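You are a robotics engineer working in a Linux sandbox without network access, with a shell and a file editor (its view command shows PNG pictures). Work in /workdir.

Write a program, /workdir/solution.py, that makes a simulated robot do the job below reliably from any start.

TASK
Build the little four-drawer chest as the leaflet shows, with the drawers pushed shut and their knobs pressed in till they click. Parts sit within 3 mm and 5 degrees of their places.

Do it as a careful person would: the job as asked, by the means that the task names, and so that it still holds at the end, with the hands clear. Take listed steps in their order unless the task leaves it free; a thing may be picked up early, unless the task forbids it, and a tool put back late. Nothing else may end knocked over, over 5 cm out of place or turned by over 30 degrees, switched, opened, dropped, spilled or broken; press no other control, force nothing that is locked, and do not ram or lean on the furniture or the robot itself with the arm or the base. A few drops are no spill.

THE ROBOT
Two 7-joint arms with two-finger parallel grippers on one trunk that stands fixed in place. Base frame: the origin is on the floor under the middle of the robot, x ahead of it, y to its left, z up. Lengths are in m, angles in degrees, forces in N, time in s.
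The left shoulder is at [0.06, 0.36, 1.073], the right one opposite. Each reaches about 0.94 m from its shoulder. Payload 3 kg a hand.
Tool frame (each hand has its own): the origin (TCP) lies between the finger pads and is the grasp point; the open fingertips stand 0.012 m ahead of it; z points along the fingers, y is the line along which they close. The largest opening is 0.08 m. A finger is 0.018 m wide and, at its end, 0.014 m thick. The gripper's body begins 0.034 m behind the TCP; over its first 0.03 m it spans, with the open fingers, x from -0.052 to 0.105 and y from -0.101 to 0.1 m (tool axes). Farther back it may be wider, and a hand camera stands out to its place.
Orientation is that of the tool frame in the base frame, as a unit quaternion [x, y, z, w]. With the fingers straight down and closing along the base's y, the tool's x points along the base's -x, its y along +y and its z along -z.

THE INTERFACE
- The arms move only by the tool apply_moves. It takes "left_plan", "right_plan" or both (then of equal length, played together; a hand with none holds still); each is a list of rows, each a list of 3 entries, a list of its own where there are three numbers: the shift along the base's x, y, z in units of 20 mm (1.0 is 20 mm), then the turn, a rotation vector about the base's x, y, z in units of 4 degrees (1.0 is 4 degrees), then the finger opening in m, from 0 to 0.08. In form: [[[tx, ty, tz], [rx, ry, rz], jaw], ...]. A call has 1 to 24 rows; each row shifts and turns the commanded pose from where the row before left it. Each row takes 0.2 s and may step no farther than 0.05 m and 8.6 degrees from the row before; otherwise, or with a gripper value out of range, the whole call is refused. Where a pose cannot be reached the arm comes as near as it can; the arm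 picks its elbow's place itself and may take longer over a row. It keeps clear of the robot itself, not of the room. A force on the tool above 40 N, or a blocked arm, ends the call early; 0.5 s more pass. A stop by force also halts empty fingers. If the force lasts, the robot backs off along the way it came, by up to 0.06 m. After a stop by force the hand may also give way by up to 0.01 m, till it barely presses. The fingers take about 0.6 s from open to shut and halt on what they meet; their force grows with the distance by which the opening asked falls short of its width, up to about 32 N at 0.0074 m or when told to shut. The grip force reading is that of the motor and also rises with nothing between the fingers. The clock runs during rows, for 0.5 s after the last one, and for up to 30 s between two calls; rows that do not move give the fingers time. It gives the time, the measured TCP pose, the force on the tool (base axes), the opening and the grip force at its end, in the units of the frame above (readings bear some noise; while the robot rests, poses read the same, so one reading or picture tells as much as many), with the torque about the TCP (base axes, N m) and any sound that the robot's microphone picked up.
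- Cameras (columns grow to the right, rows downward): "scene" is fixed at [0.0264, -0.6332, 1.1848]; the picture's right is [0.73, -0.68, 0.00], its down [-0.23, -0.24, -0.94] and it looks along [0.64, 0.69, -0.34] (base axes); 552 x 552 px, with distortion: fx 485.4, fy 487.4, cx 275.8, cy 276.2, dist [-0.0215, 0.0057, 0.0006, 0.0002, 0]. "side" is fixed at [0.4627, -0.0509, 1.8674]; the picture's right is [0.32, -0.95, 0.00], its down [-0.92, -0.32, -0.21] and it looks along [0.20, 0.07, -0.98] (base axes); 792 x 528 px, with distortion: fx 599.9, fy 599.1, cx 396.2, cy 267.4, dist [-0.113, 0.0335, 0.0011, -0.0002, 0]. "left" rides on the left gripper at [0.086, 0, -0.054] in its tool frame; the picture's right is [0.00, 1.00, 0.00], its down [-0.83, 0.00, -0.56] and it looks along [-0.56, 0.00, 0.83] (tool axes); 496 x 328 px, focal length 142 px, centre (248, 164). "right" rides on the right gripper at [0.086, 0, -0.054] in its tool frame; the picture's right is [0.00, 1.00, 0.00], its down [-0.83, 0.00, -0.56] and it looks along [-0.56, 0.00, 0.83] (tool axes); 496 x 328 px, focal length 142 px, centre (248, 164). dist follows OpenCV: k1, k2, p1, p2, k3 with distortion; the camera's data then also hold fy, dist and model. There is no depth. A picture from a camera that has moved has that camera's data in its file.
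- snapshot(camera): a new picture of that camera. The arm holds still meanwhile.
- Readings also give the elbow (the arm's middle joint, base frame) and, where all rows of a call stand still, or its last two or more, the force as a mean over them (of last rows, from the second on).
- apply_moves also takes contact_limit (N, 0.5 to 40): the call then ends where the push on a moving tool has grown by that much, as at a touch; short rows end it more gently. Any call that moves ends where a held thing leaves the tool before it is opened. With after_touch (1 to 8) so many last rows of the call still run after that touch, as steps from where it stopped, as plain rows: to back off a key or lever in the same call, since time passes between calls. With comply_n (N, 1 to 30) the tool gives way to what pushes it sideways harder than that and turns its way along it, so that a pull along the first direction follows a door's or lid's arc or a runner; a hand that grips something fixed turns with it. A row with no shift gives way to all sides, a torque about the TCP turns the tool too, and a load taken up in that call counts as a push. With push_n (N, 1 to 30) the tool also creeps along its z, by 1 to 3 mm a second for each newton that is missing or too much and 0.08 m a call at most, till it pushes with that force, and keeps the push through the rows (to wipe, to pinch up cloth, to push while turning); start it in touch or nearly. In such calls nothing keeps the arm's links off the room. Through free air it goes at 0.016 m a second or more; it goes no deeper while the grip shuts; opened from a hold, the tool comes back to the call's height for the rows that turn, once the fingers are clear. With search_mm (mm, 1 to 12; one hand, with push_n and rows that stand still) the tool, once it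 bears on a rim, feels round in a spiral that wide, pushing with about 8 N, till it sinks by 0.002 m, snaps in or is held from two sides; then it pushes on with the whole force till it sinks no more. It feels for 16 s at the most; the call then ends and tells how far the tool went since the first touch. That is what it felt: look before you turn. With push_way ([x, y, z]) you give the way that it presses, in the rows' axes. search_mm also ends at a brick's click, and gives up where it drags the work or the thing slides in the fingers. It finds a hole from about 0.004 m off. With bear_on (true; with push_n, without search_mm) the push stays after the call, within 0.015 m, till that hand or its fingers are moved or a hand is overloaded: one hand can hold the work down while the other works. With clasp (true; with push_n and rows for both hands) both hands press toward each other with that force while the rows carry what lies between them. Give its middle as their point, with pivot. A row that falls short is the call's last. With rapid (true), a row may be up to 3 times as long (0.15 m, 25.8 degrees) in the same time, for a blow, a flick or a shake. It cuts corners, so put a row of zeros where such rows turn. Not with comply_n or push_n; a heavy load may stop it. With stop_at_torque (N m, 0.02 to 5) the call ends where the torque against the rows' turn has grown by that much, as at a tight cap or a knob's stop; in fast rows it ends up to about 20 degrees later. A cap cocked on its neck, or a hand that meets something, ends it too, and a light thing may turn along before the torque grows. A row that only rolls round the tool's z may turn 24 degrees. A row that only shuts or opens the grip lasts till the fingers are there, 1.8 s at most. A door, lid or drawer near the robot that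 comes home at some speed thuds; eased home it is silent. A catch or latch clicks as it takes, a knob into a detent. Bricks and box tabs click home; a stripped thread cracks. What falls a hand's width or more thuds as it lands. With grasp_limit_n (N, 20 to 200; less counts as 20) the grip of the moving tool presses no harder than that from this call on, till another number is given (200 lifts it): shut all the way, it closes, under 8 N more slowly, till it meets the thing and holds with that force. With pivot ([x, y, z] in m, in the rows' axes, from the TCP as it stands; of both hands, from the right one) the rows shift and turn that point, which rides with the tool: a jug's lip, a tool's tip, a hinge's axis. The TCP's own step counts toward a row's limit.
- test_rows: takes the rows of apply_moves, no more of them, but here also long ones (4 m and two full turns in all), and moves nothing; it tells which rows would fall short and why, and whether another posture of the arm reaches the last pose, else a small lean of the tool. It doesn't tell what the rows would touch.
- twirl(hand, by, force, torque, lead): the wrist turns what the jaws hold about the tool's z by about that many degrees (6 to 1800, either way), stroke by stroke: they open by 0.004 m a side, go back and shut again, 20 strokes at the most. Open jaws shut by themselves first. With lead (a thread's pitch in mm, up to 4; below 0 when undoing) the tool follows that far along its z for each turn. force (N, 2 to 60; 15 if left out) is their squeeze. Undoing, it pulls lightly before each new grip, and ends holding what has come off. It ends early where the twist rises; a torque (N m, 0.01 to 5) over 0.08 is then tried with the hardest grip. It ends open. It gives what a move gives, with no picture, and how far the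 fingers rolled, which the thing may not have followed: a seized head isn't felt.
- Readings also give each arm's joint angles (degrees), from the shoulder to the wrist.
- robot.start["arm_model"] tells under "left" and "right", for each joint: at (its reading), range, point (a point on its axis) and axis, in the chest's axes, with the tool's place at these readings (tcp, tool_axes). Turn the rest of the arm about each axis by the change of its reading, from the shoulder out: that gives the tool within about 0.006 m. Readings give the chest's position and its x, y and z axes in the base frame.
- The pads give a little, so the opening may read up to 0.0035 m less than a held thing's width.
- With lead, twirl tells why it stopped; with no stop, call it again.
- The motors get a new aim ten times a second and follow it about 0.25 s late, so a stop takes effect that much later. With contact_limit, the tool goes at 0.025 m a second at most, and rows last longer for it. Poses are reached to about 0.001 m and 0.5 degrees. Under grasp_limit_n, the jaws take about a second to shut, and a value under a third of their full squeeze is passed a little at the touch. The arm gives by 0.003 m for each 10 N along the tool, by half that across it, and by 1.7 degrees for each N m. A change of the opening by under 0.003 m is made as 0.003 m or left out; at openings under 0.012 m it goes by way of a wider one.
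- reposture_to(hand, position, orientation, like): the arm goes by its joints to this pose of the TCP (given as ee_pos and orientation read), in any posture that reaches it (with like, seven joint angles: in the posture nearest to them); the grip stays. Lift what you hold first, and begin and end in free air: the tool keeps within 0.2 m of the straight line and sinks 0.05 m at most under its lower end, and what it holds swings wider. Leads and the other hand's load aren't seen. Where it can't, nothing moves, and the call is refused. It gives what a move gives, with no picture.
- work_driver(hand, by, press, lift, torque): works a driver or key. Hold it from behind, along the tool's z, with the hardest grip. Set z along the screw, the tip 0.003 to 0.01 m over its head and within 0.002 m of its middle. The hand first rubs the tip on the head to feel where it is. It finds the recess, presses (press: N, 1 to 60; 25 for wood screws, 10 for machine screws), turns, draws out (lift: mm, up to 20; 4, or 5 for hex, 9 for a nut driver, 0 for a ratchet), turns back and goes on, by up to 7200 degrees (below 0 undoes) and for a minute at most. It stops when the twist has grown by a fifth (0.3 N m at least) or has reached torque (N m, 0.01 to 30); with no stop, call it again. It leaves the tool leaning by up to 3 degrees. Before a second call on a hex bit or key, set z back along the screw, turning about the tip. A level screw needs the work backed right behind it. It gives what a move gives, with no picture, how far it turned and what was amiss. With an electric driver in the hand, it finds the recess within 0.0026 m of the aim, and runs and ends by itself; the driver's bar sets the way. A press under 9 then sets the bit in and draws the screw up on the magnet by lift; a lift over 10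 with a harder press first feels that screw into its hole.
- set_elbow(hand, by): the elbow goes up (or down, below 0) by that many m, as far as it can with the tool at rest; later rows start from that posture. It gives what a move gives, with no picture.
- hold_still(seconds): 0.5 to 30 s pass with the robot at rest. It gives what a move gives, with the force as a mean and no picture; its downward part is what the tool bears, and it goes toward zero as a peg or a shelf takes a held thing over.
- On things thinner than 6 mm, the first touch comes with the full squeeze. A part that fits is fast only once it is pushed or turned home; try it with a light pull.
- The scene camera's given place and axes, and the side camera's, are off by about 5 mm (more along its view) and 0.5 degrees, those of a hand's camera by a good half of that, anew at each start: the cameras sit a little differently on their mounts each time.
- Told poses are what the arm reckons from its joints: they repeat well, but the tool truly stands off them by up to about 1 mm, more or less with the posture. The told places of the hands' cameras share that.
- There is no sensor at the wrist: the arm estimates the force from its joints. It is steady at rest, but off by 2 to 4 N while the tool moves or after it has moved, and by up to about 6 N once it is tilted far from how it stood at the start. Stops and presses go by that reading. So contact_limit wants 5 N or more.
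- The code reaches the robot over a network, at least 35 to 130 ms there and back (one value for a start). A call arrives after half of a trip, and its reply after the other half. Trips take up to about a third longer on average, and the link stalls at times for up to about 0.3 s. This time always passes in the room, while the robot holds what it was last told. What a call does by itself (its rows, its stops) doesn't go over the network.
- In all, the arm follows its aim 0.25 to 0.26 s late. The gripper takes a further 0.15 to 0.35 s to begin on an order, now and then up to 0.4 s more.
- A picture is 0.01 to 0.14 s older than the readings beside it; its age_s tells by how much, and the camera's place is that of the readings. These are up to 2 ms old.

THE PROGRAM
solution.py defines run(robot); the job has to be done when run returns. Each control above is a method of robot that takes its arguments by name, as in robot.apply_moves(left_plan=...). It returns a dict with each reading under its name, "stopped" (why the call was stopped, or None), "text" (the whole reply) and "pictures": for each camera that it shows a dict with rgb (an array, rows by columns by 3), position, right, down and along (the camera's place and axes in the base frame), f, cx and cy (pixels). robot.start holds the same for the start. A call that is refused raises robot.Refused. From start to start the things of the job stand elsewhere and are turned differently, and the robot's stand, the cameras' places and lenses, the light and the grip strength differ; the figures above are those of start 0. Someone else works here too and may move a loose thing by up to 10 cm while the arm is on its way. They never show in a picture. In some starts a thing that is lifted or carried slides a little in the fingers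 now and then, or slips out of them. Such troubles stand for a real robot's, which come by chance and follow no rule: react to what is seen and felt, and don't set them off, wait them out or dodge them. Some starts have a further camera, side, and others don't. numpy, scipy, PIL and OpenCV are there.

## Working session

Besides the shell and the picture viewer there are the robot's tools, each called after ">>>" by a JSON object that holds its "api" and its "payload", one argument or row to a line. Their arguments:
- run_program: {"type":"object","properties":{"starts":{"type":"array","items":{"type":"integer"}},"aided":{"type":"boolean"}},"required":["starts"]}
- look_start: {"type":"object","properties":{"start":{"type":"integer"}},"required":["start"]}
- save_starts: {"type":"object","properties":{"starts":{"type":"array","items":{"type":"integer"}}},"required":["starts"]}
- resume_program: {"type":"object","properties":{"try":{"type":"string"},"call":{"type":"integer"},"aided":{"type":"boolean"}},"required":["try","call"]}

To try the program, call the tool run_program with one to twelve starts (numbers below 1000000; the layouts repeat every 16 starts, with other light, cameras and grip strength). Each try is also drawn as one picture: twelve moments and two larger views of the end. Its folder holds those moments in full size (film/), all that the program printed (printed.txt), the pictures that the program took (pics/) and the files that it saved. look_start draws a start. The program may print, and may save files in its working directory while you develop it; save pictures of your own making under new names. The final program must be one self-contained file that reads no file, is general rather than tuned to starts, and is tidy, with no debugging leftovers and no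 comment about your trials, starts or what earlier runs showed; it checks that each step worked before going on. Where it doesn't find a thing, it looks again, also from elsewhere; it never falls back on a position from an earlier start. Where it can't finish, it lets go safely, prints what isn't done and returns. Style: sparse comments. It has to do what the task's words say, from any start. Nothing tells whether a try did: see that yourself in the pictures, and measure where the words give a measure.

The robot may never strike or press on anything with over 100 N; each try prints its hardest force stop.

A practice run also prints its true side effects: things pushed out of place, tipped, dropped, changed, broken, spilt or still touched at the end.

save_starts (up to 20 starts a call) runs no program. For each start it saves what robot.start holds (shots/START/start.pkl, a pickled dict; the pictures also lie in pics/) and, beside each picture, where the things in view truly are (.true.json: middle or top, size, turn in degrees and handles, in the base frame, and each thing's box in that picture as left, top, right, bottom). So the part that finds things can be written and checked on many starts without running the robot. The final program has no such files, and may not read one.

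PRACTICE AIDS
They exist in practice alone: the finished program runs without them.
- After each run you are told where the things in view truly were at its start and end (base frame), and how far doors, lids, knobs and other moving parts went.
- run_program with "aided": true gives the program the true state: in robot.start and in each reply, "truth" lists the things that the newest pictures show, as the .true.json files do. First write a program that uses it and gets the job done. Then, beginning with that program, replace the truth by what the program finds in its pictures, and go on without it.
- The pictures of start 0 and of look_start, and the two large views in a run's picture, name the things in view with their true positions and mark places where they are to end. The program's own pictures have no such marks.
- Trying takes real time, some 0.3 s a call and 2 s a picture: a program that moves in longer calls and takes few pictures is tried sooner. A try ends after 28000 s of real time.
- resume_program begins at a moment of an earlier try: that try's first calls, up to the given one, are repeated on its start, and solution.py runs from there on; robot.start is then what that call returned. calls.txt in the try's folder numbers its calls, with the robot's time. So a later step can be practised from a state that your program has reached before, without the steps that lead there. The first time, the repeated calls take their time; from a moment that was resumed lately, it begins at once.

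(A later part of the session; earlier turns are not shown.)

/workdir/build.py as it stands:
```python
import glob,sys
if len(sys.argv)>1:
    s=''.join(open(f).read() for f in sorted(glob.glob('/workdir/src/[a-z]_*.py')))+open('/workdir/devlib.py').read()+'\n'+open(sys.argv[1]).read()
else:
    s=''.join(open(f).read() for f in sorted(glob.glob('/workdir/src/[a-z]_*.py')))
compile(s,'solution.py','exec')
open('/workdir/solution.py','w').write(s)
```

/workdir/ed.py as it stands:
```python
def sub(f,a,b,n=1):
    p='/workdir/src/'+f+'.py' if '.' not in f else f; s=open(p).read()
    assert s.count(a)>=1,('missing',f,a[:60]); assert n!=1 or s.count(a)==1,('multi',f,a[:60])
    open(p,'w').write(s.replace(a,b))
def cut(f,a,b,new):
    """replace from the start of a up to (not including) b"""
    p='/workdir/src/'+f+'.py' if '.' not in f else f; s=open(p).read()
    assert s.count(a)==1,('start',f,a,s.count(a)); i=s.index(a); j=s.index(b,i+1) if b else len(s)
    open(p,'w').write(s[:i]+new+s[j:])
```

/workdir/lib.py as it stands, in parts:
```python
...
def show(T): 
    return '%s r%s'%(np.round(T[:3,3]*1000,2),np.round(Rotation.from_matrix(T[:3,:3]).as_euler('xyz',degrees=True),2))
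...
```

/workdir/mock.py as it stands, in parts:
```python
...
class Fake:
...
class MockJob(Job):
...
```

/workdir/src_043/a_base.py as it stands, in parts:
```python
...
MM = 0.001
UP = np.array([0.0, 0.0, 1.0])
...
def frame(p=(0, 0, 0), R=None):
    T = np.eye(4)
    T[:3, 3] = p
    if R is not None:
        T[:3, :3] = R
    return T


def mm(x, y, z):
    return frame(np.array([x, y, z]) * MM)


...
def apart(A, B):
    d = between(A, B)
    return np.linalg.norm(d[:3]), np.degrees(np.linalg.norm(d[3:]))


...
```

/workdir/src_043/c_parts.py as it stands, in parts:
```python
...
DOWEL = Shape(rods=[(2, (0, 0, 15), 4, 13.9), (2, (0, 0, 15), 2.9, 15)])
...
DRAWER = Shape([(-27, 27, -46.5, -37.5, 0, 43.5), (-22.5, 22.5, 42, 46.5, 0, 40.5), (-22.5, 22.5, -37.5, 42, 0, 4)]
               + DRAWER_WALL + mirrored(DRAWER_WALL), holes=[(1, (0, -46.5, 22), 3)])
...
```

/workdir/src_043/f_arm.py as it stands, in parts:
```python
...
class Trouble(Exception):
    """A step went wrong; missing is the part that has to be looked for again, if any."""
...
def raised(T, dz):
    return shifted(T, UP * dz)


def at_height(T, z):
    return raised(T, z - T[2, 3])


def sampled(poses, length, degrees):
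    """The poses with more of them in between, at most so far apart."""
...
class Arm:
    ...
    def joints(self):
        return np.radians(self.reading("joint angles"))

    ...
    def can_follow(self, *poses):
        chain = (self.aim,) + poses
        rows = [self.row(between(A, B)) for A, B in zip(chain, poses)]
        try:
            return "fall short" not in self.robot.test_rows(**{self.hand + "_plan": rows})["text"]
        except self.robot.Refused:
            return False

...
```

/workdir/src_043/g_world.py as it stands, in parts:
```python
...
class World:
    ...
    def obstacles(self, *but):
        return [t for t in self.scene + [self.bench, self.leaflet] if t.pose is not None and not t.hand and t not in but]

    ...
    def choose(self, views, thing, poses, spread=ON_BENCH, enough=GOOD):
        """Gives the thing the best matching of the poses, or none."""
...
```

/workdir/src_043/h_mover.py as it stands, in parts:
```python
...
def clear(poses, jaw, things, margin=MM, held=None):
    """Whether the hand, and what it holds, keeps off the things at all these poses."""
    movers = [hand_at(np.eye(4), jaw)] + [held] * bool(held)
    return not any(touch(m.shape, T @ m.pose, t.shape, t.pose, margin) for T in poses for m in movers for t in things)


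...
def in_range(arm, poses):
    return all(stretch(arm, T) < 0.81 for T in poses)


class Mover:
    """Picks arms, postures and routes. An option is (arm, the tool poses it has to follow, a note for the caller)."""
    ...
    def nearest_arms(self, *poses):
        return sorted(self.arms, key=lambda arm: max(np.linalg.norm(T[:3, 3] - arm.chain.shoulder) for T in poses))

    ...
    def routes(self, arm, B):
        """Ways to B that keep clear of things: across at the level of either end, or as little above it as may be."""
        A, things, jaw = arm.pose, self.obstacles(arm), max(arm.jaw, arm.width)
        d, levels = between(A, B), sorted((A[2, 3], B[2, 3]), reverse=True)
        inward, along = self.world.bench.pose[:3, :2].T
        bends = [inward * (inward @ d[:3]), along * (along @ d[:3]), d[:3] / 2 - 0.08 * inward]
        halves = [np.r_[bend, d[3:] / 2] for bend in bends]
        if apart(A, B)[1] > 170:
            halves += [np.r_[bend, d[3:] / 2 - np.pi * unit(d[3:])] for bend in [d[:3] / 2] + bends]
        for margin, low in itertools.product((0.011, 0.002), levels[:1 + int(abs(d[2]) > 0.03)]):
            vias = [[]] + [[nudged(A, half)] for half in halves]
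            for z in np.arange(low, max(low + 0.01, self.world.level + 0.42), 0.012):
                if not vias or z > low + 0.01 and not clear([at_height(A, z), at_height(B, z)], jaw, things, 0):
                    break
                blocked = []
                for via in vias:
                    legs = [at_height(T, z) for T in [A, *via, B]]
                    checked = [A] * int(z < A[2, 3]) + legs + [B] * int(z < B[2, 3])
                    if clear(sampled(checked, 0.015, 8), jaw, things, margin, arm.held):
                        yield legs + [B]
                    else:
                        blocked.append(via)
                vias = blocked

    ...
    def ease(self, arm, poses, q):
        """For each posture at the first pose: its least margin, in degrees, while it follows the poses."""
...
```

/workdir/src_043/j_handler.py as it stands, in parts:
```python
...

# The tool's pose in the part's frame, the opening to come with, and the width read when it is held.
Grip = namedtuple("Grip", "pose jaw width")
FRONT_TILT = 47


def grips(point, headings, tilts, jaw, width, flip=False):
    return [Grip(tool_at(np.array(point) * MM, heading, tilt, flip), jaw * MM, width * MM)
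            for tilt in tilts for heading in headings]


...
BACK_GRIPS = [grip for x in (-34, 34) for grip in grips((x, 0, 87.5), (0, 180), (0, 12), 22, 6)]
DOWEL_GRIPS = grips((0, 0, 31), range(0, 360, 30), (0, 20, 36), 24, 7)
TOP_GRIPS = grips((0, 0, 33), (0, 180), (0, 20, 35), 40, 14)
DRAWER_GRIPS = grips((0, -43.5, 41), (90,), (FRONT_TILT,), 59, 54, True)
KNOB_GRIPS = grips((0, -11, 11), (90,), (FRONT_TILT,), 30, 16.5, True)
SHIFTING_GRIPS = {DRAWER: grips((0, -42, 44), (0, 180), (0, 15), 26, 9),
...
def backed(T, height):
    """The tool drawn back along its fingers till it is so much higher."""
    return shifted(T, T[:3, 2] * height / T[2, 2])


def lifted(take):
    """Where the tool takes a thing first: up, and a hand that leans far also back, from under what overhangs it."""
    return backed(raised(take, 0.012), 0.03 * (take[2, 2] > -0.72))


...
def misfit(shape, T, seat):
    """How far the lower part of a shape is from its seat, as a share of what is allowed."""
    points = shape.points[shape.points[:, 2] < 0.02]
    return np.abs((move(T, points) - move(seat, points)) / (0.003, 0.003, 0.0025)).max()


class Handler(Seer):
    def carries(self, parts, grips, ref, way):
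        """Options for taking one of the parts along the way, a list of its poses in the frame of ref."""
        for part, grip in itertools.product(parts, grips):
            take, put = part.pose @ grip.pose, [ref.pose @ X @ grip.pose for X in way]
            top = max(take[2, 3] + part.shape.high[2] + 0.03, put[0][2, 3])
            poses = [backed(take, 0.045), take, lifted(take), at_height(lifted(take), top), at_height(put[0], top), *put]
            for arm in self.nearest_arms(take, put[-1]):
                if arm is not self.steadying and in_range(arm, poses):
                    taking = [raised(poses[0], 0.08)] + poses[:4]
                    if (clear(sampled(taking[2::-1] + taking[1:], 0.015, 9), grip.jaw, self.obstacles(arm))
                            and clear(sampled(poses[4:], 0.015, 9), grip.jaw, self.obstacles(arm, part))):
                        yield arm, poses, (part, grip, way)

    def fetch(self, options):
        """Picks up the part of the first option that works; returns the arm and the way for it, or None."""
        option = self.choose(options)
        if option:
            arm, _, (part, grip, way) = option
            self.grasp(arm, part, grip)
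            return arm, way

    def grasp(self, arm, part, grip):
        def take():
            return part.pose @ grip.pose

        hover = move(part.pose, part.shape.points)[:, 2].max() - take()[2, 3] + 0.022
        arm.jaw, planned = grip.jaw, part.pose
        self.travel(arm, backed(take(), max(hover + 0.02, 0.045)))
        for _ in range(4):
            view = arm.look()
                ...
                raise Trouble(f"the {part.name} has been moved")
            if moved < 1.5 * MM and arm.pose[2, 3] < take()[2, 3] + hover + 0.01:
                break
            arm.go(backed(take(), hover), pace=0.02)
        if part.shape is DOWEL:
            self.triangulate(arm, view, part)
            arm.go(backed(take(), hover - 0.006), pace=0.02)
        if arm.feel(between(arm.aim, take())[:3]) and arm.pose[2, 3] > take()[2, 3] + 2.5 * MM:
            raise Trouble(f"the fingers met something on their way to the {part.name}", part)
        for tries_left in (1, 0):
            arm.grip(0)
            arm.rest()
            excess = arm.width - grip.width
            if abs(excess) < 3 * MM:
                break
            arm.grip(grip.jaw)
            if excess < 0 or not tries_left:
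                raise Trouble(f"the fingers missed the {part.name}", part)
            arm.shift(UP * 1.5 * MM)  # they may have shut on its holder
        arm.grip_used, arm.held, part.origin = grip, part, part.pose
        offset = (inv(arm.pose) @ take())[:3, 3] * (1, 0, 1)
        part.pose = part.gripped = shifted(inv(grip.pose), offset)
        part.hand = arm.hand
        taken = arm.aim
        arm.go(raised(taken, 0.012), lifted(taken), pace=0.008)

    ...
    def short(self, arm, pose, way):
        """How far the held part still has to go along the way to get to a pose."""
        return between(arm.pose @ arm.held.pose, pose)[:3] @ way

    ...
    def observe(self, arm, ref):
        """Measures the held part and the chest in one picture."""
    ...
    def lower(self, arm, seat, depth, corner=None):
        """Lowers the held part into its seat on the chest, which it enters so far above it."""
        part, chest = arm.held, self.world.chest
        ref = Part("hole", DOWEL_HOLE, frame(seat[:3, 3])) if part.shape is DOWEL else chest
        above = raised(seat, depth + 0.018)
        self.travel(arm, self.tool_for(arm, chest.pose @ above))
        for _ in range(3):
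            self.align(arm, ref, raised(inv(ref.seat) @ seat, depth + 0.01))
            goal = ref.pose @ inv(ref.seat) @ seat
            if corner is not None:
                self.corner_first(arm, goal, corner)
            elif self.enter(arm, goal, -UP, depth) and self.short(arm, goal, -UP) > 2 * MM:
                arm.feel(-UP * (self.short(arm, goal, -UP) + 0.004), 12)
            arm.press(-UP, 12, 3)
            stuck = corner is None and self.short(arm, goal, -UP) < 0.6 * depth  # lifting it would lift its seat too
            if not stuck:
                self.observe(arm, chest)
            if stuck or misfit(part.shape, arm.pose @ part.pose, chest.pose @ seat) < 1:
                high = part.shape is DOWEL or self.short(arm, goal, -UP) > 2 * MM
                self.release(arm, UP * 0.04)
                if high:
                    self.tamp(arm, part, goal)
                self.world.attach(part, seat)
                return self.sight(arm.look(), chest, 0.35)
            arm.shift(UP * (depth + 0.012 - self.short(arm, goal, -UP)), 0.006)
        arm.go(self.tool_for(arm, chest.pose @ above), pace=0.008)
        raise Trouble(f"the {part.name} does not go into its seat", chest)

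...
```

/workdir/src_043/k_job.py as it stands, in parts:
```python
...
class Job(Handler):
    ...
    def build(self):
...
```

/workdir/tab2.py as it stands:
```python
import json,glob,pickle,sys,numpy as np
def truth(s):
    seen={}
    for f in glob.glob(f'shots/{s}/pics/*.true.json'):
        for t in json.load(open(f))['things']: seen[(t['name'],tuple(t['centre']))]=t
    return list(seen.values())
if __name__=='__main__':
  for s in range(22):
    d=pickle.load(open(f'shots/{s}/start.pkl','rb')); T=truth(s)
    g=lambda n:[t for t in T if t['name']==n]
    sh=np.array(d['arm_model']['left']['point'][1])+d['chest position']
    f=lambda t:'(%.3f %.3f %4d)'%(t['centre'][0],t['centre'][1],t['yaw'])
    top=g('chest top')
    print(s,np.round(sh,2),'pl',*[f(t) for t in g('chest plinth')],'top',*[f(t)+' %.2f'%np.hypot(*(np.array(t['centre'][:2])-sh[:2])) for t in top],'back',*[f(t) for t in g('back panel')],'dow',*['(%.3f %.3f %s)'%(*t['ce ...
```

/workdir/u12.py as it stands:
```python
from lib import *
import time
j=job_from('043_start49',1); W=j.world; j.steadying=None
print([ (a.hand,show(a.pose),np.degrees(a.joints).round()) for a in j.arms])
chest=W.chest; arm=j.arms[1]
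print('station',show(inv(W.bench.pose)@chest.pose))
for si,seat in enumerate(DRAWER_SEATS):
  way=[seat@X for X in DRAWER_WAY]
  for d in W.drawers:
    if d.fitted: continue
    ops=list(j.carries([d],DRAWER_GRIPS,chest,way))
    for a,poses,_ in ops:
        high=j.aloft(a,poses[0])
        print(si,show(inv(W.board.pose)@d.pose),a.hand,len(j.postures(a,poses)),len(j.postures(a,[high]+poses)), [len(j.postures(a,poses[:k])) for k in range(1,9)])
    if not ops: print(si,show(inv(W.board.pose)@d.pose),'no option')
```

```bash
cd /workdir; cat > /tmp/e.py <<'EOF'
from ed import *
J='src/j_handler.py'
sub(J,'''# The tool's pose in the part's frame, the opening to come with, and the width read when it is held.
Grip = namedtuple("Grip", "pose jaw width")''','''# The tool's pose in the part's frame, the opening to come with, the width read when it is held,
# and how far off the middle the open fingers come down.
Grip = namedtuple("Grip", "pose jaw width aside", defaults=[0])''')
sub(J,'''DOWEL_GRIPS = grips((0, 0, 31), range(0, 360, 30), (0, 20, 36), 24, 7)
''','''DOWEL_GRIPS = [grip._replace(pose=grip.pose @ mm(x, 0, 0)) for tilt, x in ((0, 0), (20, 0), (0, 4), (0, -4), (36, 0))
               for grip in grips((0, 0, 31), range(0, 360, 30), (tilt,), 24, 7)]
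''')
sub(J,'''DRAWER_GRIPS = grips((0, -43.5, 41), (90,), (FRONT_TILT,), 59, 54, True)
''','''DRAWER_GRIPS = [grip._replace(aside=aside * MM) for jaw, aside in ((59, 0), (59, 1.2), (59, -1.2), (57, 0))
                for grip in grips((0, -43.5, 41), (90,), (FRONT_TILT,), jaw, 54, True)]
''')
sub(J,'''def lifted(take):''','''def taking(part, grip):
    return part.pose @ grip.pose @ frame((0, grip.aside, 0))


def safest_first(options):
    """Puts off the options with little room for the fingers, and even more those that have failed before."""
    later = []
    for option in options:
        if option[2].risk:
            later.append(option)
        else:
            yield option
    yield from sorted(later, key=lambda option: option[2].risk)


def lifted(take):''')
cut(J,'''        for part, grip in itertools.product(parts, grips):
            take, put''','''    def grasp(self''','''        for part, grip in itertools.product(parts, grips):
            take, put = taking(part, grip), [ref.pose @ X @ grip.pose for X in way]
            top = max(take[2, 3] + part.shape.high[2] + 0.03, put[0][2, 3])
            poses = [backed(take, 0.045), take, lifted(take), at_height(lifted(take), top), at_height(put[0], top), *put]
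            fetching = sampled([take, poses[0], raised(poses[0], 0.08), *poses[:4]], 0.015, 9)
            for arm in self.nearest_arms(take, put[-1]):
                if (arm is not self.steadying and in_range(arm, poses) and clear(fetching, grip.jaw, self.obstacles(arm), 0)
                        and clear(sampled(poses[4:], 0.015, 9), grip.jaw, self.obstacles(arm, part))):
                    margins = (1 * MM,) if part.shape is DRAWER else (1 * MM, 3 * MM)
                    risk = sum(not clear(fetching[:4], grip.jaw, self.obstacles(arm, part), margin) for margin in margins)
                    risk += 3 * sum(apart(take, T)[0] < 2 * MM and abs(take[:3, 1] @ T[:3, 1]) > 0.99 for T in self.misses)
                    yield arm, poses, Carry(part, grip, way, risk)

    def fetch(self, options):
        """Picks up the part of the first option that works; returns the arm and the way for it, or None."""
        option = self.choose(safest_first(options))
        if option:
            arm, _, carry = option
            self.grasp(arm, carry.part, carry.grip)
            return arm, carry.way

''')
sub(J,'''FRONT_TILT = 47
''','''Carry = namedtuple("Carry", "part grip way risk")
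FRONT_TILT = 47
''')
sub(J,'''        def take():
            return part.pose @ grip.pose

''','''        take = functools.partial(taking, part, grip)
''')
sub(J,'''            raise Trouble(f"the fingers met something on their way to the {part.name}", part)''','''            self.misses.append(take())
            raise Trouble(f"the fingers met something on their way to the {part.name}", part)''')
sub(J,'''            if excess < 0 or not tries_left:
''','''            if excess < 0 or not tries_left:
                self.misses.append(take())
''')
sub(J,'''class Handler(Seer):
''','''class Handler(Seer):
    def __init__(self, robot):
        super().__init__(robot)
        self.misses = []

''')
sub(J,'''            stuck = corner is None and self.short(arm, goal, -UP) < 0.6 * depth  # lifting it would lift its seat too
            if not stuck:
                self.observe(arm, chest)
            if stuck or misfit(part.shape, arm.pose @ part.pose, chest.pose @ seat) < 1:''','''            # A part that is well inside is not lifted again, as that would lift its seat too.
            inside = abs(self.short(arm, goal, -UP)) < (0.6 * depth if corner is None else 1.8 * MM)
            if not inside:
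                self.observe(arm, chest)
            if inside or misfit(part.shape, arm.pose @ part.pose, chest.pose @ seat) < 1:''')
EOF
python3 /tmp/e.py; cat mall.sh; cat mock.py | head -80
```

```text
export OMP_NUM_THREADS=1; cd /workdir; (python3 mock.py 0 1 2 3 4 5 6 7 > /tmp/m0.txt 2>&1 &  python3 mock.py 8 9 10 11 12 13 14 15 > /tmp/m1.txt 2>&1; wait); cat /tmp/m0.txt /tmp/m1.txt | sed 's/L:left L:righ L:midd L:back/PANELS/; s/R:knob R:knob R:knob R:knob/KNOBS/; s/ station([0-9 ]*) 0.[0-9]s//; s/hold(-*0 42 t0)/H/g' | cut -c1-400 | head -60
"""kinematic mock: perfect perception, own IK. python3 mock.py starts..."""
from lib import *
import sys,time
from tab2 import truth
class Refused(Exception): pass
class Fake:
    Refused=Refused
    def __init__(s,n):
        s.start=pickle.load(open(f'shots/{n}/start.pkl','rb')); st=s.start
        chest=frame(st['chest position'],np.array(st['chest axes']).T)
        s.ch={h:Chain(st['arm_model'][h],chest) for h in HANDS}; s.q={h:np.radians(st[h+'_joint angles']) for h in HANDS}
        s.T={h:frame(st[h+'_ee_pos'],Rotation.from_quat(st[h+'_orientation']).as_matrix()) for h in HANDS}; s.w={h:0.08 for h in HANDS}; s.t=0; s.log=[]; s.rep=0
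    def follow(s,h,plan,fine):
        T,q=s.T[h],s.q[h][None]; ok=True
        for r in plan:
            B=nudged(T,np.r_[np.array(r[0])*0.02,np.radians(r[1])*4])
            if fine: assert np.linalg.norm(r[0])<=2.5001 and np.linalg.norm(r[1])<=2.1501,r
            for X in sampled([T,B],0.05,12)[1:]:
                q,re_,_=s.ch[h].solve(X,q,5)
                if not re_[0] or s.ch[h].margin(q)[0]<8: q,re_,_=s.ch[h].solve(X,q,40)
                ok&=bool(re_[0])
            T=B
        return T,q[0],ok
    def reply(s,text=''):
        d={'stopped':None,'text':text,'time_s':s.t}
        for h in HANDS: d.update({h+'_ee_pos':s.T[h][:3,3],h+'_orientation':Rotation.from_matrix(s.T[h][:3,:3]).as_quat(),h+'_joint angles':np.degrees(s.q[h]),h+'_gripper_width':s.w[h]})
        return d
    def apply_moves(s,**k):
        h='left' if 'left_plan' in k else 'right'; plan=k[h+'_plan']; assert 0<len(plan)<=24
        if 'contact_limit' in k and s.stop: plan=[[list(np.array(r[0])*s.stop),r[1],r[2]] for r in plan]
        s.T[h],s.q[h],ok=s.follow(h,plan,True); s.t+=0.2*len(plan)+0.6
        if not ok: print('   !short',h,show(s.T[h]),np.degrees(s.q[h]).round())
        s.w[h]=max(plan[-1][2],s.width.get(h,0))
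        return s.reply('heard: snap' if k.get('push_n',0)>=12 else '')
    width={}; stop=None
    def test_rows(s,**k):
        h='left' if 'left_plan' in k else 'right'; assert len(k[h+'_plan'])<=24
        return {'text':'' if s.follow(h,k[h+'_plan'],False)[2] else 'fall short'}
    def set_elbow(s,hand,by):
        q=s.q[hand].copy(); q[2]*=0.3; q2,ok,_=s.ch[hand].solve(s.T[hand],q[None],30)
        if ok[0]: s.q[hand]=q2[0]
        return s.reply()
    def reposture_to(s,hand,position,orientation,like):
        T=frame(position,Rotation.from_quat(orientation).as_matrix()); q,ok,_=s.ch[hand].solve(T,np.radians([like]),40)
        if not ok[0]: raise Refused()
        s.T[hand],s.q[hand]=T,q[0]; s.t+=4; s.rep+=1
        return s.reply()
def layout(n):
    th=truth_things(truth(n%16)+truth(n%16+16) if n%16<6 else truth(n%16)); W={}
    for t in th:
        if not any(apart(t.pose,o.pose)[0]<0.004 for o in W.get(t.shape,[])): W.setdefault(t.shape,[]).append(t)
    return W
EDGE={3,7,8,9,11,13,15}
class MockJob(Job):
    def find_bench(s):
        w=s.world; L=layout(s.n); Rb=turn('z',-45 if s.n%16==1 else 0)
        w.rack.pose=L[BACK][0].pose@inv(w.panels[3].home)
        ds=L[DRAWER]; M=ds[0].pose; M=min(ds,key=lambda t:(inv(M)@t.pose)[0,3]).pose; w.board.pose=M@inv(w.drawers[0].home)
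        y=move(inv(Rb),(w.rack.pose[:3,3]+w.board.pose[:3,3])/2)[1]
        w.bench.pose=Rb@frame((0.595 if s.n%16 in EDGE else 0.545,y,0.74))
        w.leaflet.shape=Shape(np.array([((0.35 if s.n%16 in EDGE else 0.385)+0.3*z,0.6,-0.4,0.4,z,z+0.03) for z in np.arange(0,0.3,0.03)])/MM,step=12)
    def survey(s):
        s.views_from(SURVEY); w=s.world; L=layout(s.n); w.leaflet.pose=w.bench.pose
        for p in w.parts:
            if p.holder: p.pose=p.holder.pose@p.home
        w.chest.pose=L[PLINTH][0].pose; w.top.pose=L[TOP][0].pose
        ds=[frame(t.pose[:3,3]) for t in L[DOWEL]]
        if len(ds)<2: ds.append(w.rack.pose@mm(112,0,9))
        for d,T in zip(w.dowels,ds): d.pose=T
    def sight(s,*a,**k): return 0
    def sight_held(s,*a): pass
    def choose_station(s):
        t=time.time(); super().choose_station(); X=inv(s.world.bench.pose)@s.station@inv(FACING); s.note('station(%.0f %.0f %.0f) %.1fs'%(X[0,3]*1e3,X[1,3]*1e3,yaw_of(X),time.time()-t))
    def note(s,x): print(x,end=' ',flush=True)
    def grasp(s,arm,part,grip):
        s.note('%s:%s%s'%(arm.hand[0].upper(),part.name[:4],'*'*s.robot.rep)); s.robot.rep=0
        g=arm.grip
        def gg(j):
            s.robot.width={arm.hand:grip.width} if j==0 else {}; arm.grip=g; return g(j)
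        arm.grip=gg; super().grasp(arm,part,grip)
```

```bash
cd /workdir; time sh mall.sh; python3 u12.py | head -8
```

```text
== 0 stroke(39) PANELS L:dowe t0 L:dowe t20 L:top H R:draw R:draw R:draw R:draw down H R:draw KNOBS down H R:knob | sim 656 real 9
== 1 station(100 8 20) 5.5s R:dowe* t0 down stroke(27) R:left R:righ R:midd R:back R:dowe t0 R:dowe t0 R:top hold(-65 45 t30) R:draw R:draw down hold(-65 45 t30) R:draw* R:draw down hold(-65 45 t30) R:draw* R:draw down hold(-65 45 t30) R:draw* R:knob R:knob down hold(-65 45 t30) R:knob** R:knob down hold(-65 45 t30) R:knob* R:knob down hold(-65 45 t30) R:knob** | sim 838 real 30
== 2 R:dowe t20 down R:dowe t0 down stroke(38) L:left* L:righ L:midd L:back L:dowe t0 R:dowe t0 L:top H R:draw R:draw R:draw R:draw down H R:draw* KNOBS down H R:knob | sim 739 real 11
== 3 R:dowe t20 down stroke(36) stroke(13) PANELS L:dowe t0 L:dowe t0 L:top H R:draw* R:draw R:draw R:draw down H R:draw* KNOBS* | sim 659 real 10
== 4 R:dowe t0 down stroke(46) PANELS R:dowe t0 L:dowe t20 L:top H R:draw* R:draw R:draw* R:draw down H R:draw R:knob R:knob R:knob down H R:knob R:knob down H R:knob | sim 759 real 12
== 5 L:dowe t0 down L:dowe t0 down stroke(51) PANELS L:dowe t0 L:dowe t0 L:top H R:draw R:draw R:draw R:draw down H R:draw KNOBS* | sim 682 real 11
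== 6 stroke(12) PANELS L:dowe t0 L:dowe t0 L:top H R:draw* R:draw R:draw R:draw down H R:draw* R:knob R:knob R:knob* R:knob down H R:knob* | sim 652 real 11
== 7 L:dowe t36 down stroke(11) PANELS L:dowe t0 L:dowe t20 L:top H R:draw* R:draw R:draw R:draw trouble: the right hand did not get to its place
trouble: the drawer could not be put back
Traceback (most recent call last):
  File "/workdir/mock.py", line 97, in <module>
    try: j.build(); j.withdraw()
         ~~~~~~~^^
  File "<string>", line 2036, in build
  File "<string>", line 2004, in attempt
  File "<string>", line 2021, in recover
  File "<string>", line 1345, in search
  File "<string>", line 1066, in find
  File "<string>", line 999, in find_by_edges
  File "<string>", line 551, in scan
  File "<string>", line 526, in spectrum
  File "<string>", line 519, in blend
  File "<string>", line 506, in laid
AttributeError: 'NoneType' object has no attribute 'camera'
== 8 L:dowe t0 down stroke(11) stroke(8) PANELS L:dowe t0 L:dowe t36 L:top H R:draw* R:draw R:draw R:draw down H R:draw* KNOBS down H R:knob* | sim 684 real 10
== 9 R:dowe t0 down stroke(20) stroke(12) PANELS L:dowe t0 L:dowe t0 L:top H R:draw R:draw R:draw R:draw down H R:draw KNOBS* | sim 649 real 9
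== 10 L:dowe t20 down stroke(24) PANELS L:dowe t0 L:dowe t0 L:top H R:draw R:draw R:draw R:draw down H R:draw KNOBS* | sim 633 real 9
== 11 L:dowe t0 down stroke(21) stroke(13) PANELS L:dowe t0 L:dowe t20 L:top H R:draw* R:draw R:draw R:draw down H R:draw KNOBS* | sim 645 real 13
== 12 L:dowe t36NOTRI down stroke(19) L:left L:righ L:midd R:back R:dowe t0 L:dowe t20 L:top H R:draw R:draw R:draw down H R:draw R:draw down H R:draw R:knob R:knob* R:knob down H R:knob* R:knob down H R:knob | sim 809 real 14
== 13 L:dowe t0 down R:dowe t0 down stroke(33) PANELS L:dowe t0 R:dowe t0 L:top H R:draw R:draw R:draw R:draw down H R:draw KNOBS* | sim 697 real 9
== 14 R:dowe t0 down R:dowe t0 down stroke(10) PANELS L:dowe t0 R:dowe t0 L:top H R:draw R:draw R:draw* R:draw down H R:draw R:knob R:knob R:knob down H R:knob R:knob down H R:knob* | sim 779 real 11
== 15 R:dowe t0 down R:dowe t0 down stroke(12) stroke(5) PANELS R:dowe t0 R:dowe t0 L:top H R:draw* R:draw R:draw R:draw R:knob R:knob* R:knob down H R:knob* R:knob down H R:knob* | sim 765 real 14
[('left', '[ 615.3 -321.1  910.1] r[149.85   0.15   3.64]', array([  38.,   72.,   28.,   38.,   -7.,   49., -132.])), ('right', '[ 308.  -607.4 1088.3] r[179.74   0.02 134.97]', array([-54., -37.,   8., 150.,   6.,  66.,  -5.]))]
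station [ 94.87 -12.18   0.81] r[ -0.     0.   -71.48]
0 [-35.11  47.33   9.  ] r[-0.   -0.    0.09] right 1 2 [2, 1, 1, 1, 1, 1, 1, 1]
0 [-35.11  47.33   9.  ] r[-0.   -0.    0.09] right 1 2 [2, 1, 1, 1, 1, 1, 1, 1]
0 [35.86 46.66  9.  ] r[-0.   -0.   -0.13] right 0 0 [0, 0, 0, 0, 0, 0, 0, 0]
0 [35.86 46.66  9.  ] r[-0.   -0.   -0.13] right 0 0 [0, 0, 0, 0, 0, 0, 0, 0]
0 [108.94  46.75   9.  ] r[-0.   -0.   -0.18] right 0 0 [0, 0, 0, 0, 0, 0, 0, 0]
0 [108.94  46.75   9.  ] r[-0.   -0.   -0.18] right 0 0 [0, 0, 0, 0, 0, 0, 0, 0]
real	1m42.596s
user	3m12.120s
sys	0m0.072s
```

```bash
cd /workdir; sed -n 80,110p mock.py; cat > u13.py <<'EOF'
from mock import *
n=int(sys.argv[1]); j=MockJob(Fake(n)); j.n=n
_t=Mover.travel
def t(self,arm,T):
    try: _t(self,arm,T)
    except Trouble:
        print('\nfrom',show(arm.pose),np.degrees(arm.joints).round(),'to',show(T),arm.held and arm.held.name)
        for way in itertools.islice(self.routes(arm,T),12): print(len(way),[np.round(X[:3,3]*1e3) for X in way],self.ease(arm,[arm.pose]+way,arm.joints[None]),arm.can_follow(*way))
        sys.exit()
Mover.travel=t
j.build()
EOF
python3 u13.py 7
```

```text
        arm.grip=gg; super().grasp(arm,part,grip)
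    def release(s,arm,away): s.robot.width={}; super().release(arm,away)
    def tamp(s,*a): pass
    def triangulate(s,arm,v,d):
        r=super().triangulate(arm,v,d); s.note('t%.0f%s'%(np.degrees(np.arccos(min(1,-arm.pose[2,2]))),'' if r else 'NOTRI'))
    def strokes(s,path):
        s.note('stroke(%d)'%len(path)); return super().strokes(path)
    def set_down(s,*a): s.note("down"); super().set_down(*a)
    def steady_chest(s):
        if not s.steadying:
            super().steady_chest(); X=inv(s.world.chest.pose)@s.steadying.pose; s.note('hold(%.0f %.0f t%.0f)'%(X[0,3]*1e3,X[1,3]*1e3,np.degrees(np.arccos(min(1,-X[2,2])))))
Arm.look=lambda s:None
fit=locate=lambda *a,**k:None
import lib; lib.fit=lib.locate=fit; lib.misfit=lambda *a:0; World.slot_contrast=lambda *a:1
if __name__=='__main__':
  for n in map(int,sys.argv[1:]):
    t=time.time(); print('==',n,end=' '); f=Fake(n); j=MockJob(f); j.n=n
    try: j.build(); j.withdraw()
    except Trouble as e: print('TROUBLE',e,end=' ')
    print('| sim %.0f real %.0f'%(f.t,time.time()-t))
station(135 22 0) 0.2s L:dowe t36 down stroke(11) L:left L:righ L:midd L:back L:dowe t0 L:dowe t20 L:top hold(-0 42 t0) R:draw* R:draw R:draw R:draw 
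from [ 756.33 -122.2   832.  ] r[180. -47.  -0.] [  15.   45.    1.   94. -110.   13.  -59.] to [555.   35.6 860. ] r[180. -47.  -0.] drawer
```

```bash
cd /workdir; cat > /tmp/e.py <<'EOF'
from ed import *
J='src/j_handler.py'
sub(J,'''clear(fetching, grip.jaw, self.obstacles(arm), 0)''','''clear(fetching, grip.jaw, self.obstacles(arm))''')
sub(J,'''                    margins = (1 * MM,) if part.shape is DRAWER else (1 * MM, 3 * MM)
                    risk = sum(not clear(fetching[:4], grip.jaw, self.obstacles(arm, part), margin) for margin in margins)
                    risk += 3 * sum(apart(take, T)[0] < 2 * MM and abs(take[:3, 1] @ T[:3, 1]) > 0.99 for T in self.misses)
                    yield arm, poses, Carry(part, grip, way, risk)
''','''                    tight = part.shape is DOWEL and not clear(fetching[:4], grip.jaw, self.obstacles(arm, part), 3 * MM)
                    failed = sum(apart(take, T)[0] < 2 * MM and abs(take[:3, 1] @ T[:3, 1]) > 0.99 for T in self.misses)
                    yield arm, poses, Carry(part, grip, way, tight + 2 * failed)
''')
sub('src/h_mover.py','itertools.product((0.011, 0.002), levels','itertools.product((0.011, 0.002, 0), levels')
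EOF
python3 /tmp/e.py; sh mall.sh | cut -c1-250
```

```text
== 0 stroke(39) PANELS L:dowe t0 L:dowe t20 L:top H R:draw R:draw R:draw R:draw down H R:draw KNOBS down H R:knob | sim 656 real 10
== 1 station(100 8 20) 6.3s R:dowe* t0 down stroke(27) R:left R:righ R:midd R:back R:dowe t0 R:dowe t0 R:top hold(-65 45 t30) R:draw R:draw down hold(-65 45 t30) R:draw* R:draw down hold(-65 45 t30) R:draw* R:draw down hold(-65 45 t30) R:draw* R:knob
== 2 R:dowe t20 down R:dowe t0 down stroke(38) L:left* L:righ L:midd L:back L:dowe t0 R:dowe t0 L:top H R:draw R:draw R:draw R:draw down H R:draw* KNOBS down H R:knob | sim 739 real 13
== 3 R:dowe t20 down stroke(36) stroke(13) PANELS L:dowe t0 L:dowe t0 L:top H R:draw* R:draw R:draw R:draw down H R:draw* KNOBS* | sim 659 real 11
== 4 R:dowe t0 down stroke(46) PANELS R:dowe t0 L:dowe t20 L:top H R:draw* R:draw R:draw* R:draw down H R:draw R:knob R:knob R:knob down H R:knob R:knob down H R:knob | sim 759 real 13
== 5 L:dowe t0 down L:dowe t0 down stroke(51) PANELS L:dowe t0 L:dowe t0 L:top H R:draw R:draw R:draw R:draw down H R:draw R:knob R:knob R:knob* R:knob down H R:knob | sim 737 real 12
== 6 stroke(12) PANELS L:dowe t0 L:dowe t0 L:top H R:draw* R:draw R:draw R:draw down H R:draw* R:knob R:knob R:knob* R:knob down H R:knob* | sim 652 real 11
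== 7 L:dowe t36 down stroke(11) PANELS L:dowe t0 L:dowe t20 L:top H R:draw* R:draw R:draw R:draw down H R:draw KNOBS* | sim 636 real 11
== 8 L:dowe t0 down stroke(11) stroke(8) PANELS L:dowe t0 L:dowe t36 L:top H R:draw* R:draw R:draw R:draw down H R:draw* KNOBS down H R:knob* | sim 684 real 12
== 9 R:dowe t0 down stroke(20) stroke(12) PANELS L:dowe t0 L:dowe t0 L:top H R:draw R:draw R:draw R:draw down H R:draw KNOBS* | sim 649 real 10
== 10 L:dowe t20 down stroke(24) PANELS L:dowe t0 L:dowe t0 L:top H R:draw R:draw R:draw R:draw down H R:draw KNOBS* | sim 633 real 10
== 11 L:dowe t0 down stroke(21) stroke(13) PANELS L:dowe t0 L:dowe t20 L:top H R:draw* R:draw R:draw R:draw down H R:draw KNOBS* | sim 645 real 14
== 12 L:dowe t20 down stroke(19) L:left L:righ L:midd R:back L:dowe t0 L:dowe t20 L:top H R:draw* R:draw R:draw down H R:draw R:draw down H R:draw R:knob R:knob* R:knob down H R:knob R:knob down H R:knob | sim 815 real 17
== 13 L:dowe t0 down R:dowe t0 down stroke(33) PANELS L:dowe t0 R:dowe t0 L:top H R:draw R:draw R:draw R:draw down H R:draw KNOBS* | sim 697 real 11
== 14 R:dowe t0 down R:dowe t0 down stroke(10) PANELS L:dowe t0 R:dowe t0 L:top H R:draw R:draw R:draw* R:draw down H R:draw R:knob R:knob R:knob down H R:knob R:knob down H R:knob* | sim 779 real 12
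== 15 R:dowe t0 down R:dowe t0 down stroke(12) stroke(5) PANELS R:dowe t0 R:dowe t0 L:top H R:draw* R:draw R:draw R:draw R:knob R:knob* R:knob down H R:knob* R:knob down H R:knob* | sim 765 real 15
```

```bash
cd /workdir; python3 build.py x0.py && rm -rf src_044 && cp -r src src_044
```

```text
(no output)
```

>>> {"api": "run_program", "payload": {
  "starts": [37,39,41,46,65],
  "aided": true
}}

```text
start 37: the program ran to its end; ended at 857 s after 659 calls; force stops 0; side effects: none; picture: runs/044_start37/film.png
truly, at the start (base frame, m): chest plinth middle [0.808, 0.084, 0.751], turned 84.0 degrees; left side panel middle [0.627, 0.455, 0.801], turned -92.0 degrees; right side panel middle [0.623, 0.331, 0.801], turned -92.0 degrees; middle panel middle [0.622, 0.393, 0.801], turned -92.0 degrees; back panel middle [0.632, 0.252, 0.797], turned -2.0 degrees; dowel middle [0.626, 0.1, 0.755], turned -5.0 degrees; dowel middle [0.638, 0.125, 0.755], turned -8.0 degrees; chest top middle [0.824, 0.4, 0.768], turned 60.0 degrees; small drawer middle [0.782, -0.071, 0.771], turned -90.0 degrees; small drawer middle [0.782, -0.144, 0.771], turned -90.0 degrees; small drawer middle [0.782, -0.217, 0.771], turned -90.0 degrees; small drawer middle [0.782, -0.29, 0.771], turned -90.0 degrees; drawer knob middle [0.656, -0.07, 0.758], turned -90.0 degrees; drawer knob middle [0.656, -0.143, 0.758], turned -90.0 degrees; drawer knob middle [0.656, -0.216, 0.758], turned -90.0 degrees; drawer knob middle [0.656, -0.289, 0.758], turned -90.0 degrees
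truly, at the end (base frame, m): chest plinth middle [0.68, 0.109, 0.751], turned -91.0 degrees; left side panel middle [0.684, 0.174, 0.806], turned -91.0 degrees; right side panel middle [0.682, 0.045, 0.806], turned -91.0 degrees; middle panel middle [0.677, 0.11, 0.806], turned -91.0 degrees; back panel middle [0.727, 0.109, 0.81], turned -91.0 degrees; dowel middle [0.681, 0.176, 0.859], turned 170.0 degrees; chest top middle [0.68, 0.109, 0.877], turned -91.0 degrees; small drawer middle [0.678, 0.144, 0.835], turned -91.0 degrees; small drawer middle [0.677, 0.077, 0.835], turned -91.0 degrees; small drawer middle [0.678, 0.144, 0.784], turned -91.0 degrees; small drawer middle [0.677, 0.076, 0.784], turned -91.0 degrees; drawer knob middle [0.625, 0.077, 0.784], turned -91.0 degrees; drawer knob middle [0.626, 0.144, 0.784], turned -91.0 degrees; drawer knob middle [0.626, 0.145, 0.835], turned -91.0 degrees; drawer knob middle [0.625, 0.078, 0.835], turned -91.0 degrees
_be15 ey66 g_p181 pan212 pan240 pan275 pan304 dow367 dow444 top472 trouble: the drawer has been moved
dra522 530 dra567 574 dra670 679 dra712 720 kno748 kno771 kno802 kno839

start 39: the program ran to its end; ended at 2313 s after 2272 calls; force stops 0; side effects: none; picture: runs/044_start39/film.png
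truly, at the start (base frame, m): chest plinth middle [0.825, 0.044, 0.751], turned -88.0 degrees; left side panel middle [0.68, 0.422, 0.801], turned -90.0 degrees; right side panel middle [0.68, 0.298, 0.801], turned -90.0 degrees; middle panel middle [0.677, 0.36, 0.801], turned -90.0 degrees; back panel middle [0.692, 0.22, 0.797], turned 0.0 degrees; dowel middle [0.774, 0.16, 0.755], turned 43.0 degrees; dowel middle [0.686, 0.199, 0.764], turned -132.0 degrees; chest top middle [0.872, 0.327, 0.768], turned 174.0 degrees; small drawer middle [0.832, -0.121, 0.771], turned -90.0 degrees; small drawer middle [0.832, -0.194, 0.771], turned -90.0 degrees; small drawer middle [0.832, -0.267, 0.771], turned -90.0 degrees; small drawer middle [0.832, -0.34, 0.771], turned -90.0 degrees; drawer knob middle [0.706, -0.12, 0.758], turned -90.0 degrees; drawer knob middle [0.706, -0.193, 0.758], turned -90.0 degrees; drawer knob middle [0.706, -0.266, 0.758], turned -90.0 degrees; drawer knob middle [0.706, -0.339, 0.758], turned -90.0 degrees
truly, at the end (base frame, m): chest plinth middle [0.742, 0.075, 0.751], turned -90.0 degrees; left side panel middle [0.745, 0.139, 0.806], turned -90.0 degrees; right side panel middle [0.745, 0.011, 0.806], turned -90.0 degrees; middle panel middle [0.738, 0.075, 0.806], turned -90.0 degrees; back panel middle [0.789, 0.075, 0.81], turned -90.0 degrees; dowel middle [0.742, 0.142, 0.859], turned -146.0 degrees; dowel middle [0.742, 0.008, 0.859], turned -34.0 degrees; chest top middle [0.742, 0.075, 0.877], turned 90.0 degrees; small drawer middle [0.739, 0.109, 0.784], turned -90.0 degrees; small drawer middle [0.74, 0.041, 0.835], turned -90.0 degrees; small drawer middle [0.739, 0.109, 0.835], turned -90.0 degrees; small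 drawer middle [0.74, 0.041, 0.784], turned -90.0 degrees; drawer knob middle [0.779, -0.178, 0.757], turned 165.0 degrees; drawer knob middle [0.889, -0.194, 0.758], turned -90.0 degrees; drawer knob middle [0.683, 0.11, 0.775], turned -112.0 degrees; drawer knob middle [0.706, -0.339, 0.758], turned -90.0 degrees
_be16 ey67 g_p134 pan176 pan206 pan237 pan274 dow321 dow368 top394 dra443 450 trouble: the drawer has slid to the fingertips
trouble: the right hand did not get to its place
trouble: the drawer is not where it was
trouble: the drawer was not found
trouble: the drawer was not found
dra859 867 trouble: the drawer is not where it was
trouble: the drawer was not found
trouble: the drawer is not where it was
dra1272 1280 trouble: the drawer is not where it was
trouble: the drawer is not where it was
dra1558 1565 trouble: the fingers missed the knob
trouble: the knob is not where it was
trouble: the knob slipped out of the fingers
trouble: the knob was not found
trouble: the knob was not found
trouble: the knob was not found
trouble: the knob was not found
Not finished: the knob was not found - not fitted: knob, knob, knob, knob

start 41: the program ran to its end; ended at 838 s after 772 calls; force stops 0; side effects: cc right on the floor; picture: runs/044_start41/film.png
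truly, at the start (base frame, m): chest plinth middle [0.828, 0.005, 0.751], turned 176.0 degrees; left side panel middle [0.695, 0.41, 0.801], turned -91.0 degrees; right side panel middle [0.693, 0.286, 0.801], turned -91.0 degrees; middle panel middle [0.691, 0.348, 0.801], turned -91.0 degrees; back panel middle [0.704, 0.208, 0.797], turned -1.0 degrees; dowel middle [0.79, 0.194, 0.764], turned 100.0 degrees; dowel middle [0.697, 0.024, 0.755], turned 153.0 degrees; chest top middle [0.864, 0.335, 0.768], turned -64.0 degrees; small drawer middle [0.832, -0.121, 0.771], turned -90.0 degrees; small drawer middle [0.832, -0.194, 0.771], turned -90.0 degrees; small drawer middle [0.832, -0.267, 0.771], turned -90.0 degrees; small drawer middle [0.832, -0.34, 0.771], turned -90.0 degrees; drawer knob middle [0.706, -0.12, 0.758], turned -90.0 degrees; drawer knob middle [0.706, -0.193, 0.758], turned -90.0 degrees; drawer knob middle [0.706, -0.266, 0.758], turned -90.0 degrees; drawer knob middle [0.706, -0.339, 0.758], turned -90.0 degrees
truly, at the end (base frame, m): chest plinth middle [0.734, 0.066, 0.751], turned -91.0 degrees; left side panel middle [0.738, 0.13, 0.806], turned -91.0 degrees; right side panel middle [0.597, -0.017, 0.052], turned -91.0 degrees; middle panel middle [0.691, 0.348, 0.801], turned -91.0 degrees; back panel middle [0.704, 0.208, 0.797], turned -1.0 degrees; dowel middle [0.79, 0.194, 0.764], turned 100.0 degrees; dowel middle [0.642, -0.108, 0.755], turned 151.0 degrees; chest top middle [0.864, 0.335, 0.768], turned -64.0 degrees; small drawer middle [0.832, -0.121, 0.771], turned -90.0 degrees; small drawer middle [0.832, -0.194, 0.771], turned -90.0 degrees; small drawer middle [0.832, -0.267, 0.771], turned -90.0 degrees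; small drawer middle [0.832, -0.34, 0.771], turned -90.0 degrees; drawer knob middle [0.706, -0.12, 0.758], turned -90.0 degrees; drawer knob middle [0.706, -0.193, 0.758], turned -90.0 degrees; drawer knob middle [0.706, -0.266, 0.758], turned -90.0 degrees; drawer knob middle [0.706, -0.339, 0.758], turned -90.0 degrees
_be16 ey69 trouble: the plinth is not where it was
g_p188 pan221 trouble: the right side panel slipped out of the fingers
trouble: the right side panel slipped out of the fingers
trouble: the right side panel was not found
trouble: the right side panel was not found
trouble: the right side panel was not found
trouble: the right side panel was not found
Not finished: the right side panel was not found - not fitted: right side panel, middle panel, back panel, dowel, dowel, top, drawer, drawer, drawer, drawer, knob, knob, knob, knob

start 46: the program ran to its end; ended at 1666 s after 1497 calls; force stops 0; side effects: none; picture: runs/044_start46/film.png
truly, at the start (base frame, m): chest plinth middle [0.761, -0.018, 0.751], turned -100.0 degrees; left side panel middle [0.63, 0.371, 0.801], turned -89.0 degrees; right side panel middle [0.631, 0.247, 0.801], turned -89.0 degrees; middle panel middle [0.627, 0.309, 0.801], turned -89.0 degrees; back panel middle [0.644, 0.169, 0.797], turned 1.0 degrees; dowel middle [0.633, 0.095, 0.755], turned 133.0 degrees; dowel middle [0.661, 0.107, 0.755], turned -144.0 degrees; chest top middle [0.781, 0.306, 0.768], turned 89.0 degrees; small drawer middle [0.782, -0.171, 0.771], turned -90.0 degrees; small drawer middle [0.782, -0.244, 0.771], turned -90.0 degrees; small drawer middle [0.782, -0.317, 0.771], turned -90.0 degrees; small drawer middle [0.782, -0.39, 0.771], turned -90.0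 degrees; drawer knob middle [0.656, -0.17, 0.758], turned -90.0 degrees; drawer knob middle [0.656, -0.243, 0.758], turned -90.0 degrees; drawer knob middle [0.656, -0.316, 0.758], turned -90.0 degrees; drawer knob middle [0.656, -0.389, 0.758], turned -90.0 degrees
truly, at the end (base frame, m): chest plinth middle [0.681, 0.027, 0.751], turned -93.0 degrees; left side panel middle [0.687, 0.091, 0.806], turned -93.0 degrees; right side panel middle [0.681, -0.038, 0.806], turned -93.0 degrees; middle panel middle [0.678, 0.027, 0.806], turned -93.0 degrees; back panel middle [0.728, 0.024, 0.81], turned -93.0 degrees; dowel middle [0.677, -0.041, 0.859], turned -58.0 degrees; dowel middle [0.684, 0.094, 0.859], turned 32.0 degrees; chest top middle [0.68, 0.026, 0.877], turned -93.0 degrees; small drawer middle [0.681, 0.06, 0.784], turned -93.0 degrees; small drawer middle [0.782, -0.244, 0.771], turned -90.0 degrees; small drawer middle [0.786, -0.317, 0.771], turned -91.0 degrees; small drawer middle [0.782, -0.39, 0.771], turned -90.0 degrees; drawer knob middle [0.656, -0.17, 0.758], turned -90.0 degrees; drawer knob middle [0.656, -0.243, 0.758], turned -90.0 degrees; drawer knob middle [0.656, -0.316, 0.758], turned -90.0 degrees; drawer knob middle [0.656, -0.389, 0.758], turned -90.0 degrees
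_be16 ey120 trouble: the plinth is not where it was
trouble: the plinth is not as it was
trouble: the plinth is not as it was
trouble: the plinth is not as it was
g_p295 pan340 pan370 pan401 pan431 dow486 dow536 top590 trouble: the drawer has slid to the fingertips
trouble: the drawer could not be put back
trouble: the drawer does not go into its opening
trouble: the drawer is not where it was
trouble: the drawer is not where it was
dra1110 1118 trouble: the fingers met something on their way to the drawer
trouble: the drawer was not found
trouble: the drawer was not found
trouble: the drawer was not found
trouble: the drawer was not found
Not finished: the drawer was not found - not fitted: drawer, drawer, drawer, knob, knob, knob, knob

start 65: the program ran to its end; ended at 1178 s after 943 calls; force stops 0; side effects: none; picture: runs/044_start65/film.png
truly, at the start (base frame, m): chest plinth middle [0.624, -0.445, 0.751], turned 118.0 degrees; left side panel middle [0.82, -0.095, 0.801], turned -140.0 degrees; right side panel middle [0.725, -0.175, 0.801], turned -140.0 degrees; middle panel middle [0.77, -0.133, 0.801], turned -140.0 degrees; back panel middle [0.673, -0.234, 0.797], turned -50.0 degrees; dowel middle [0.725, -0.261, 0.764], turned -18.0 degrees; dowel middle [0.468, -0.349, 0.755], turned 77.0 degrees; chest top middle [0.88, -0.256, 0.768], turned -140.0 degrees; small drawer middle [0.538, -0.567, 0.771], turned -135.0 degrees; small drawer middle [0.487, -0.619, 0.771], turned -135.0 degrees; small drawer middle [0.435, -0.67, 0.771], turned -135.0 degrees; small drawer middle [0.384, -0.722, 0.771], turned -135.0 degrees; drawer knob middle [0.45, -0.478, 0.758], turned -135.0 degrees; drawer knob middle [0.398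, -0.529, 0.758], turned -135.0 degrees; drawer knob middle [0.347, -0.581, 0.758], turned -135.0 degrees; drawer knob middle [0.295, -0.633, 0.758], turned -135.0 degrees
truly, at the end (base frame, m): chest plinth middle [0.563, -0.36, 0.751], turned -118.0 degrees; left side panel middle [0.596, -0.305, 0.806], turned -118.0 degrees; right side panel middle [0.536, -0.419, 0.806], turned -118.0 degrees; middle panel middle [0.561, -0.358, 0.806], turned -118.0 degrees; back panel middle [0.605, -0.382, 0.81], turned -118.0 degrees; dowel middle [0.595, -0.301, 0.859], turned 141.0 degrees; chest top middle [0.563, -0.36, 0.877], turned -117.0 degrees; small drawer middle [0.545, -0.389, 0.784], turned -118.0 degrees; small drawer middle [0.577, -0.329, 0.784], turned -118.0 degrees; small drawer middle [0.577, -0.329, 0.835], turned -118.0 degrees; small drawer middle [0.546, -0.389, 0.835], turned -118.0 degrees; drawer knob middle [0.531, -0.304, 0.784], turned -118.0 degrees; drawer knob middle [0.499, -0.364, 0.784], turned -118.0 degrees; drawer knob middle [0.531, -0.304, 0.835], turned -118.0 degrees; drawer knob middle [0.499, -0.364, 0.835], turned -118.0 degrees; drawer board middle [0.429, -0.611, 0.746], turned -135.0 degrees
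_be11 ey58 g_p144 pan178 pan209 pan239 pan267 dow337 dow394 top422 dra480 487 dra576 584 dra677 684 dra773 781 kno807 kno898 kno1012 trouble: the fingers missed the knob
kno1162
```

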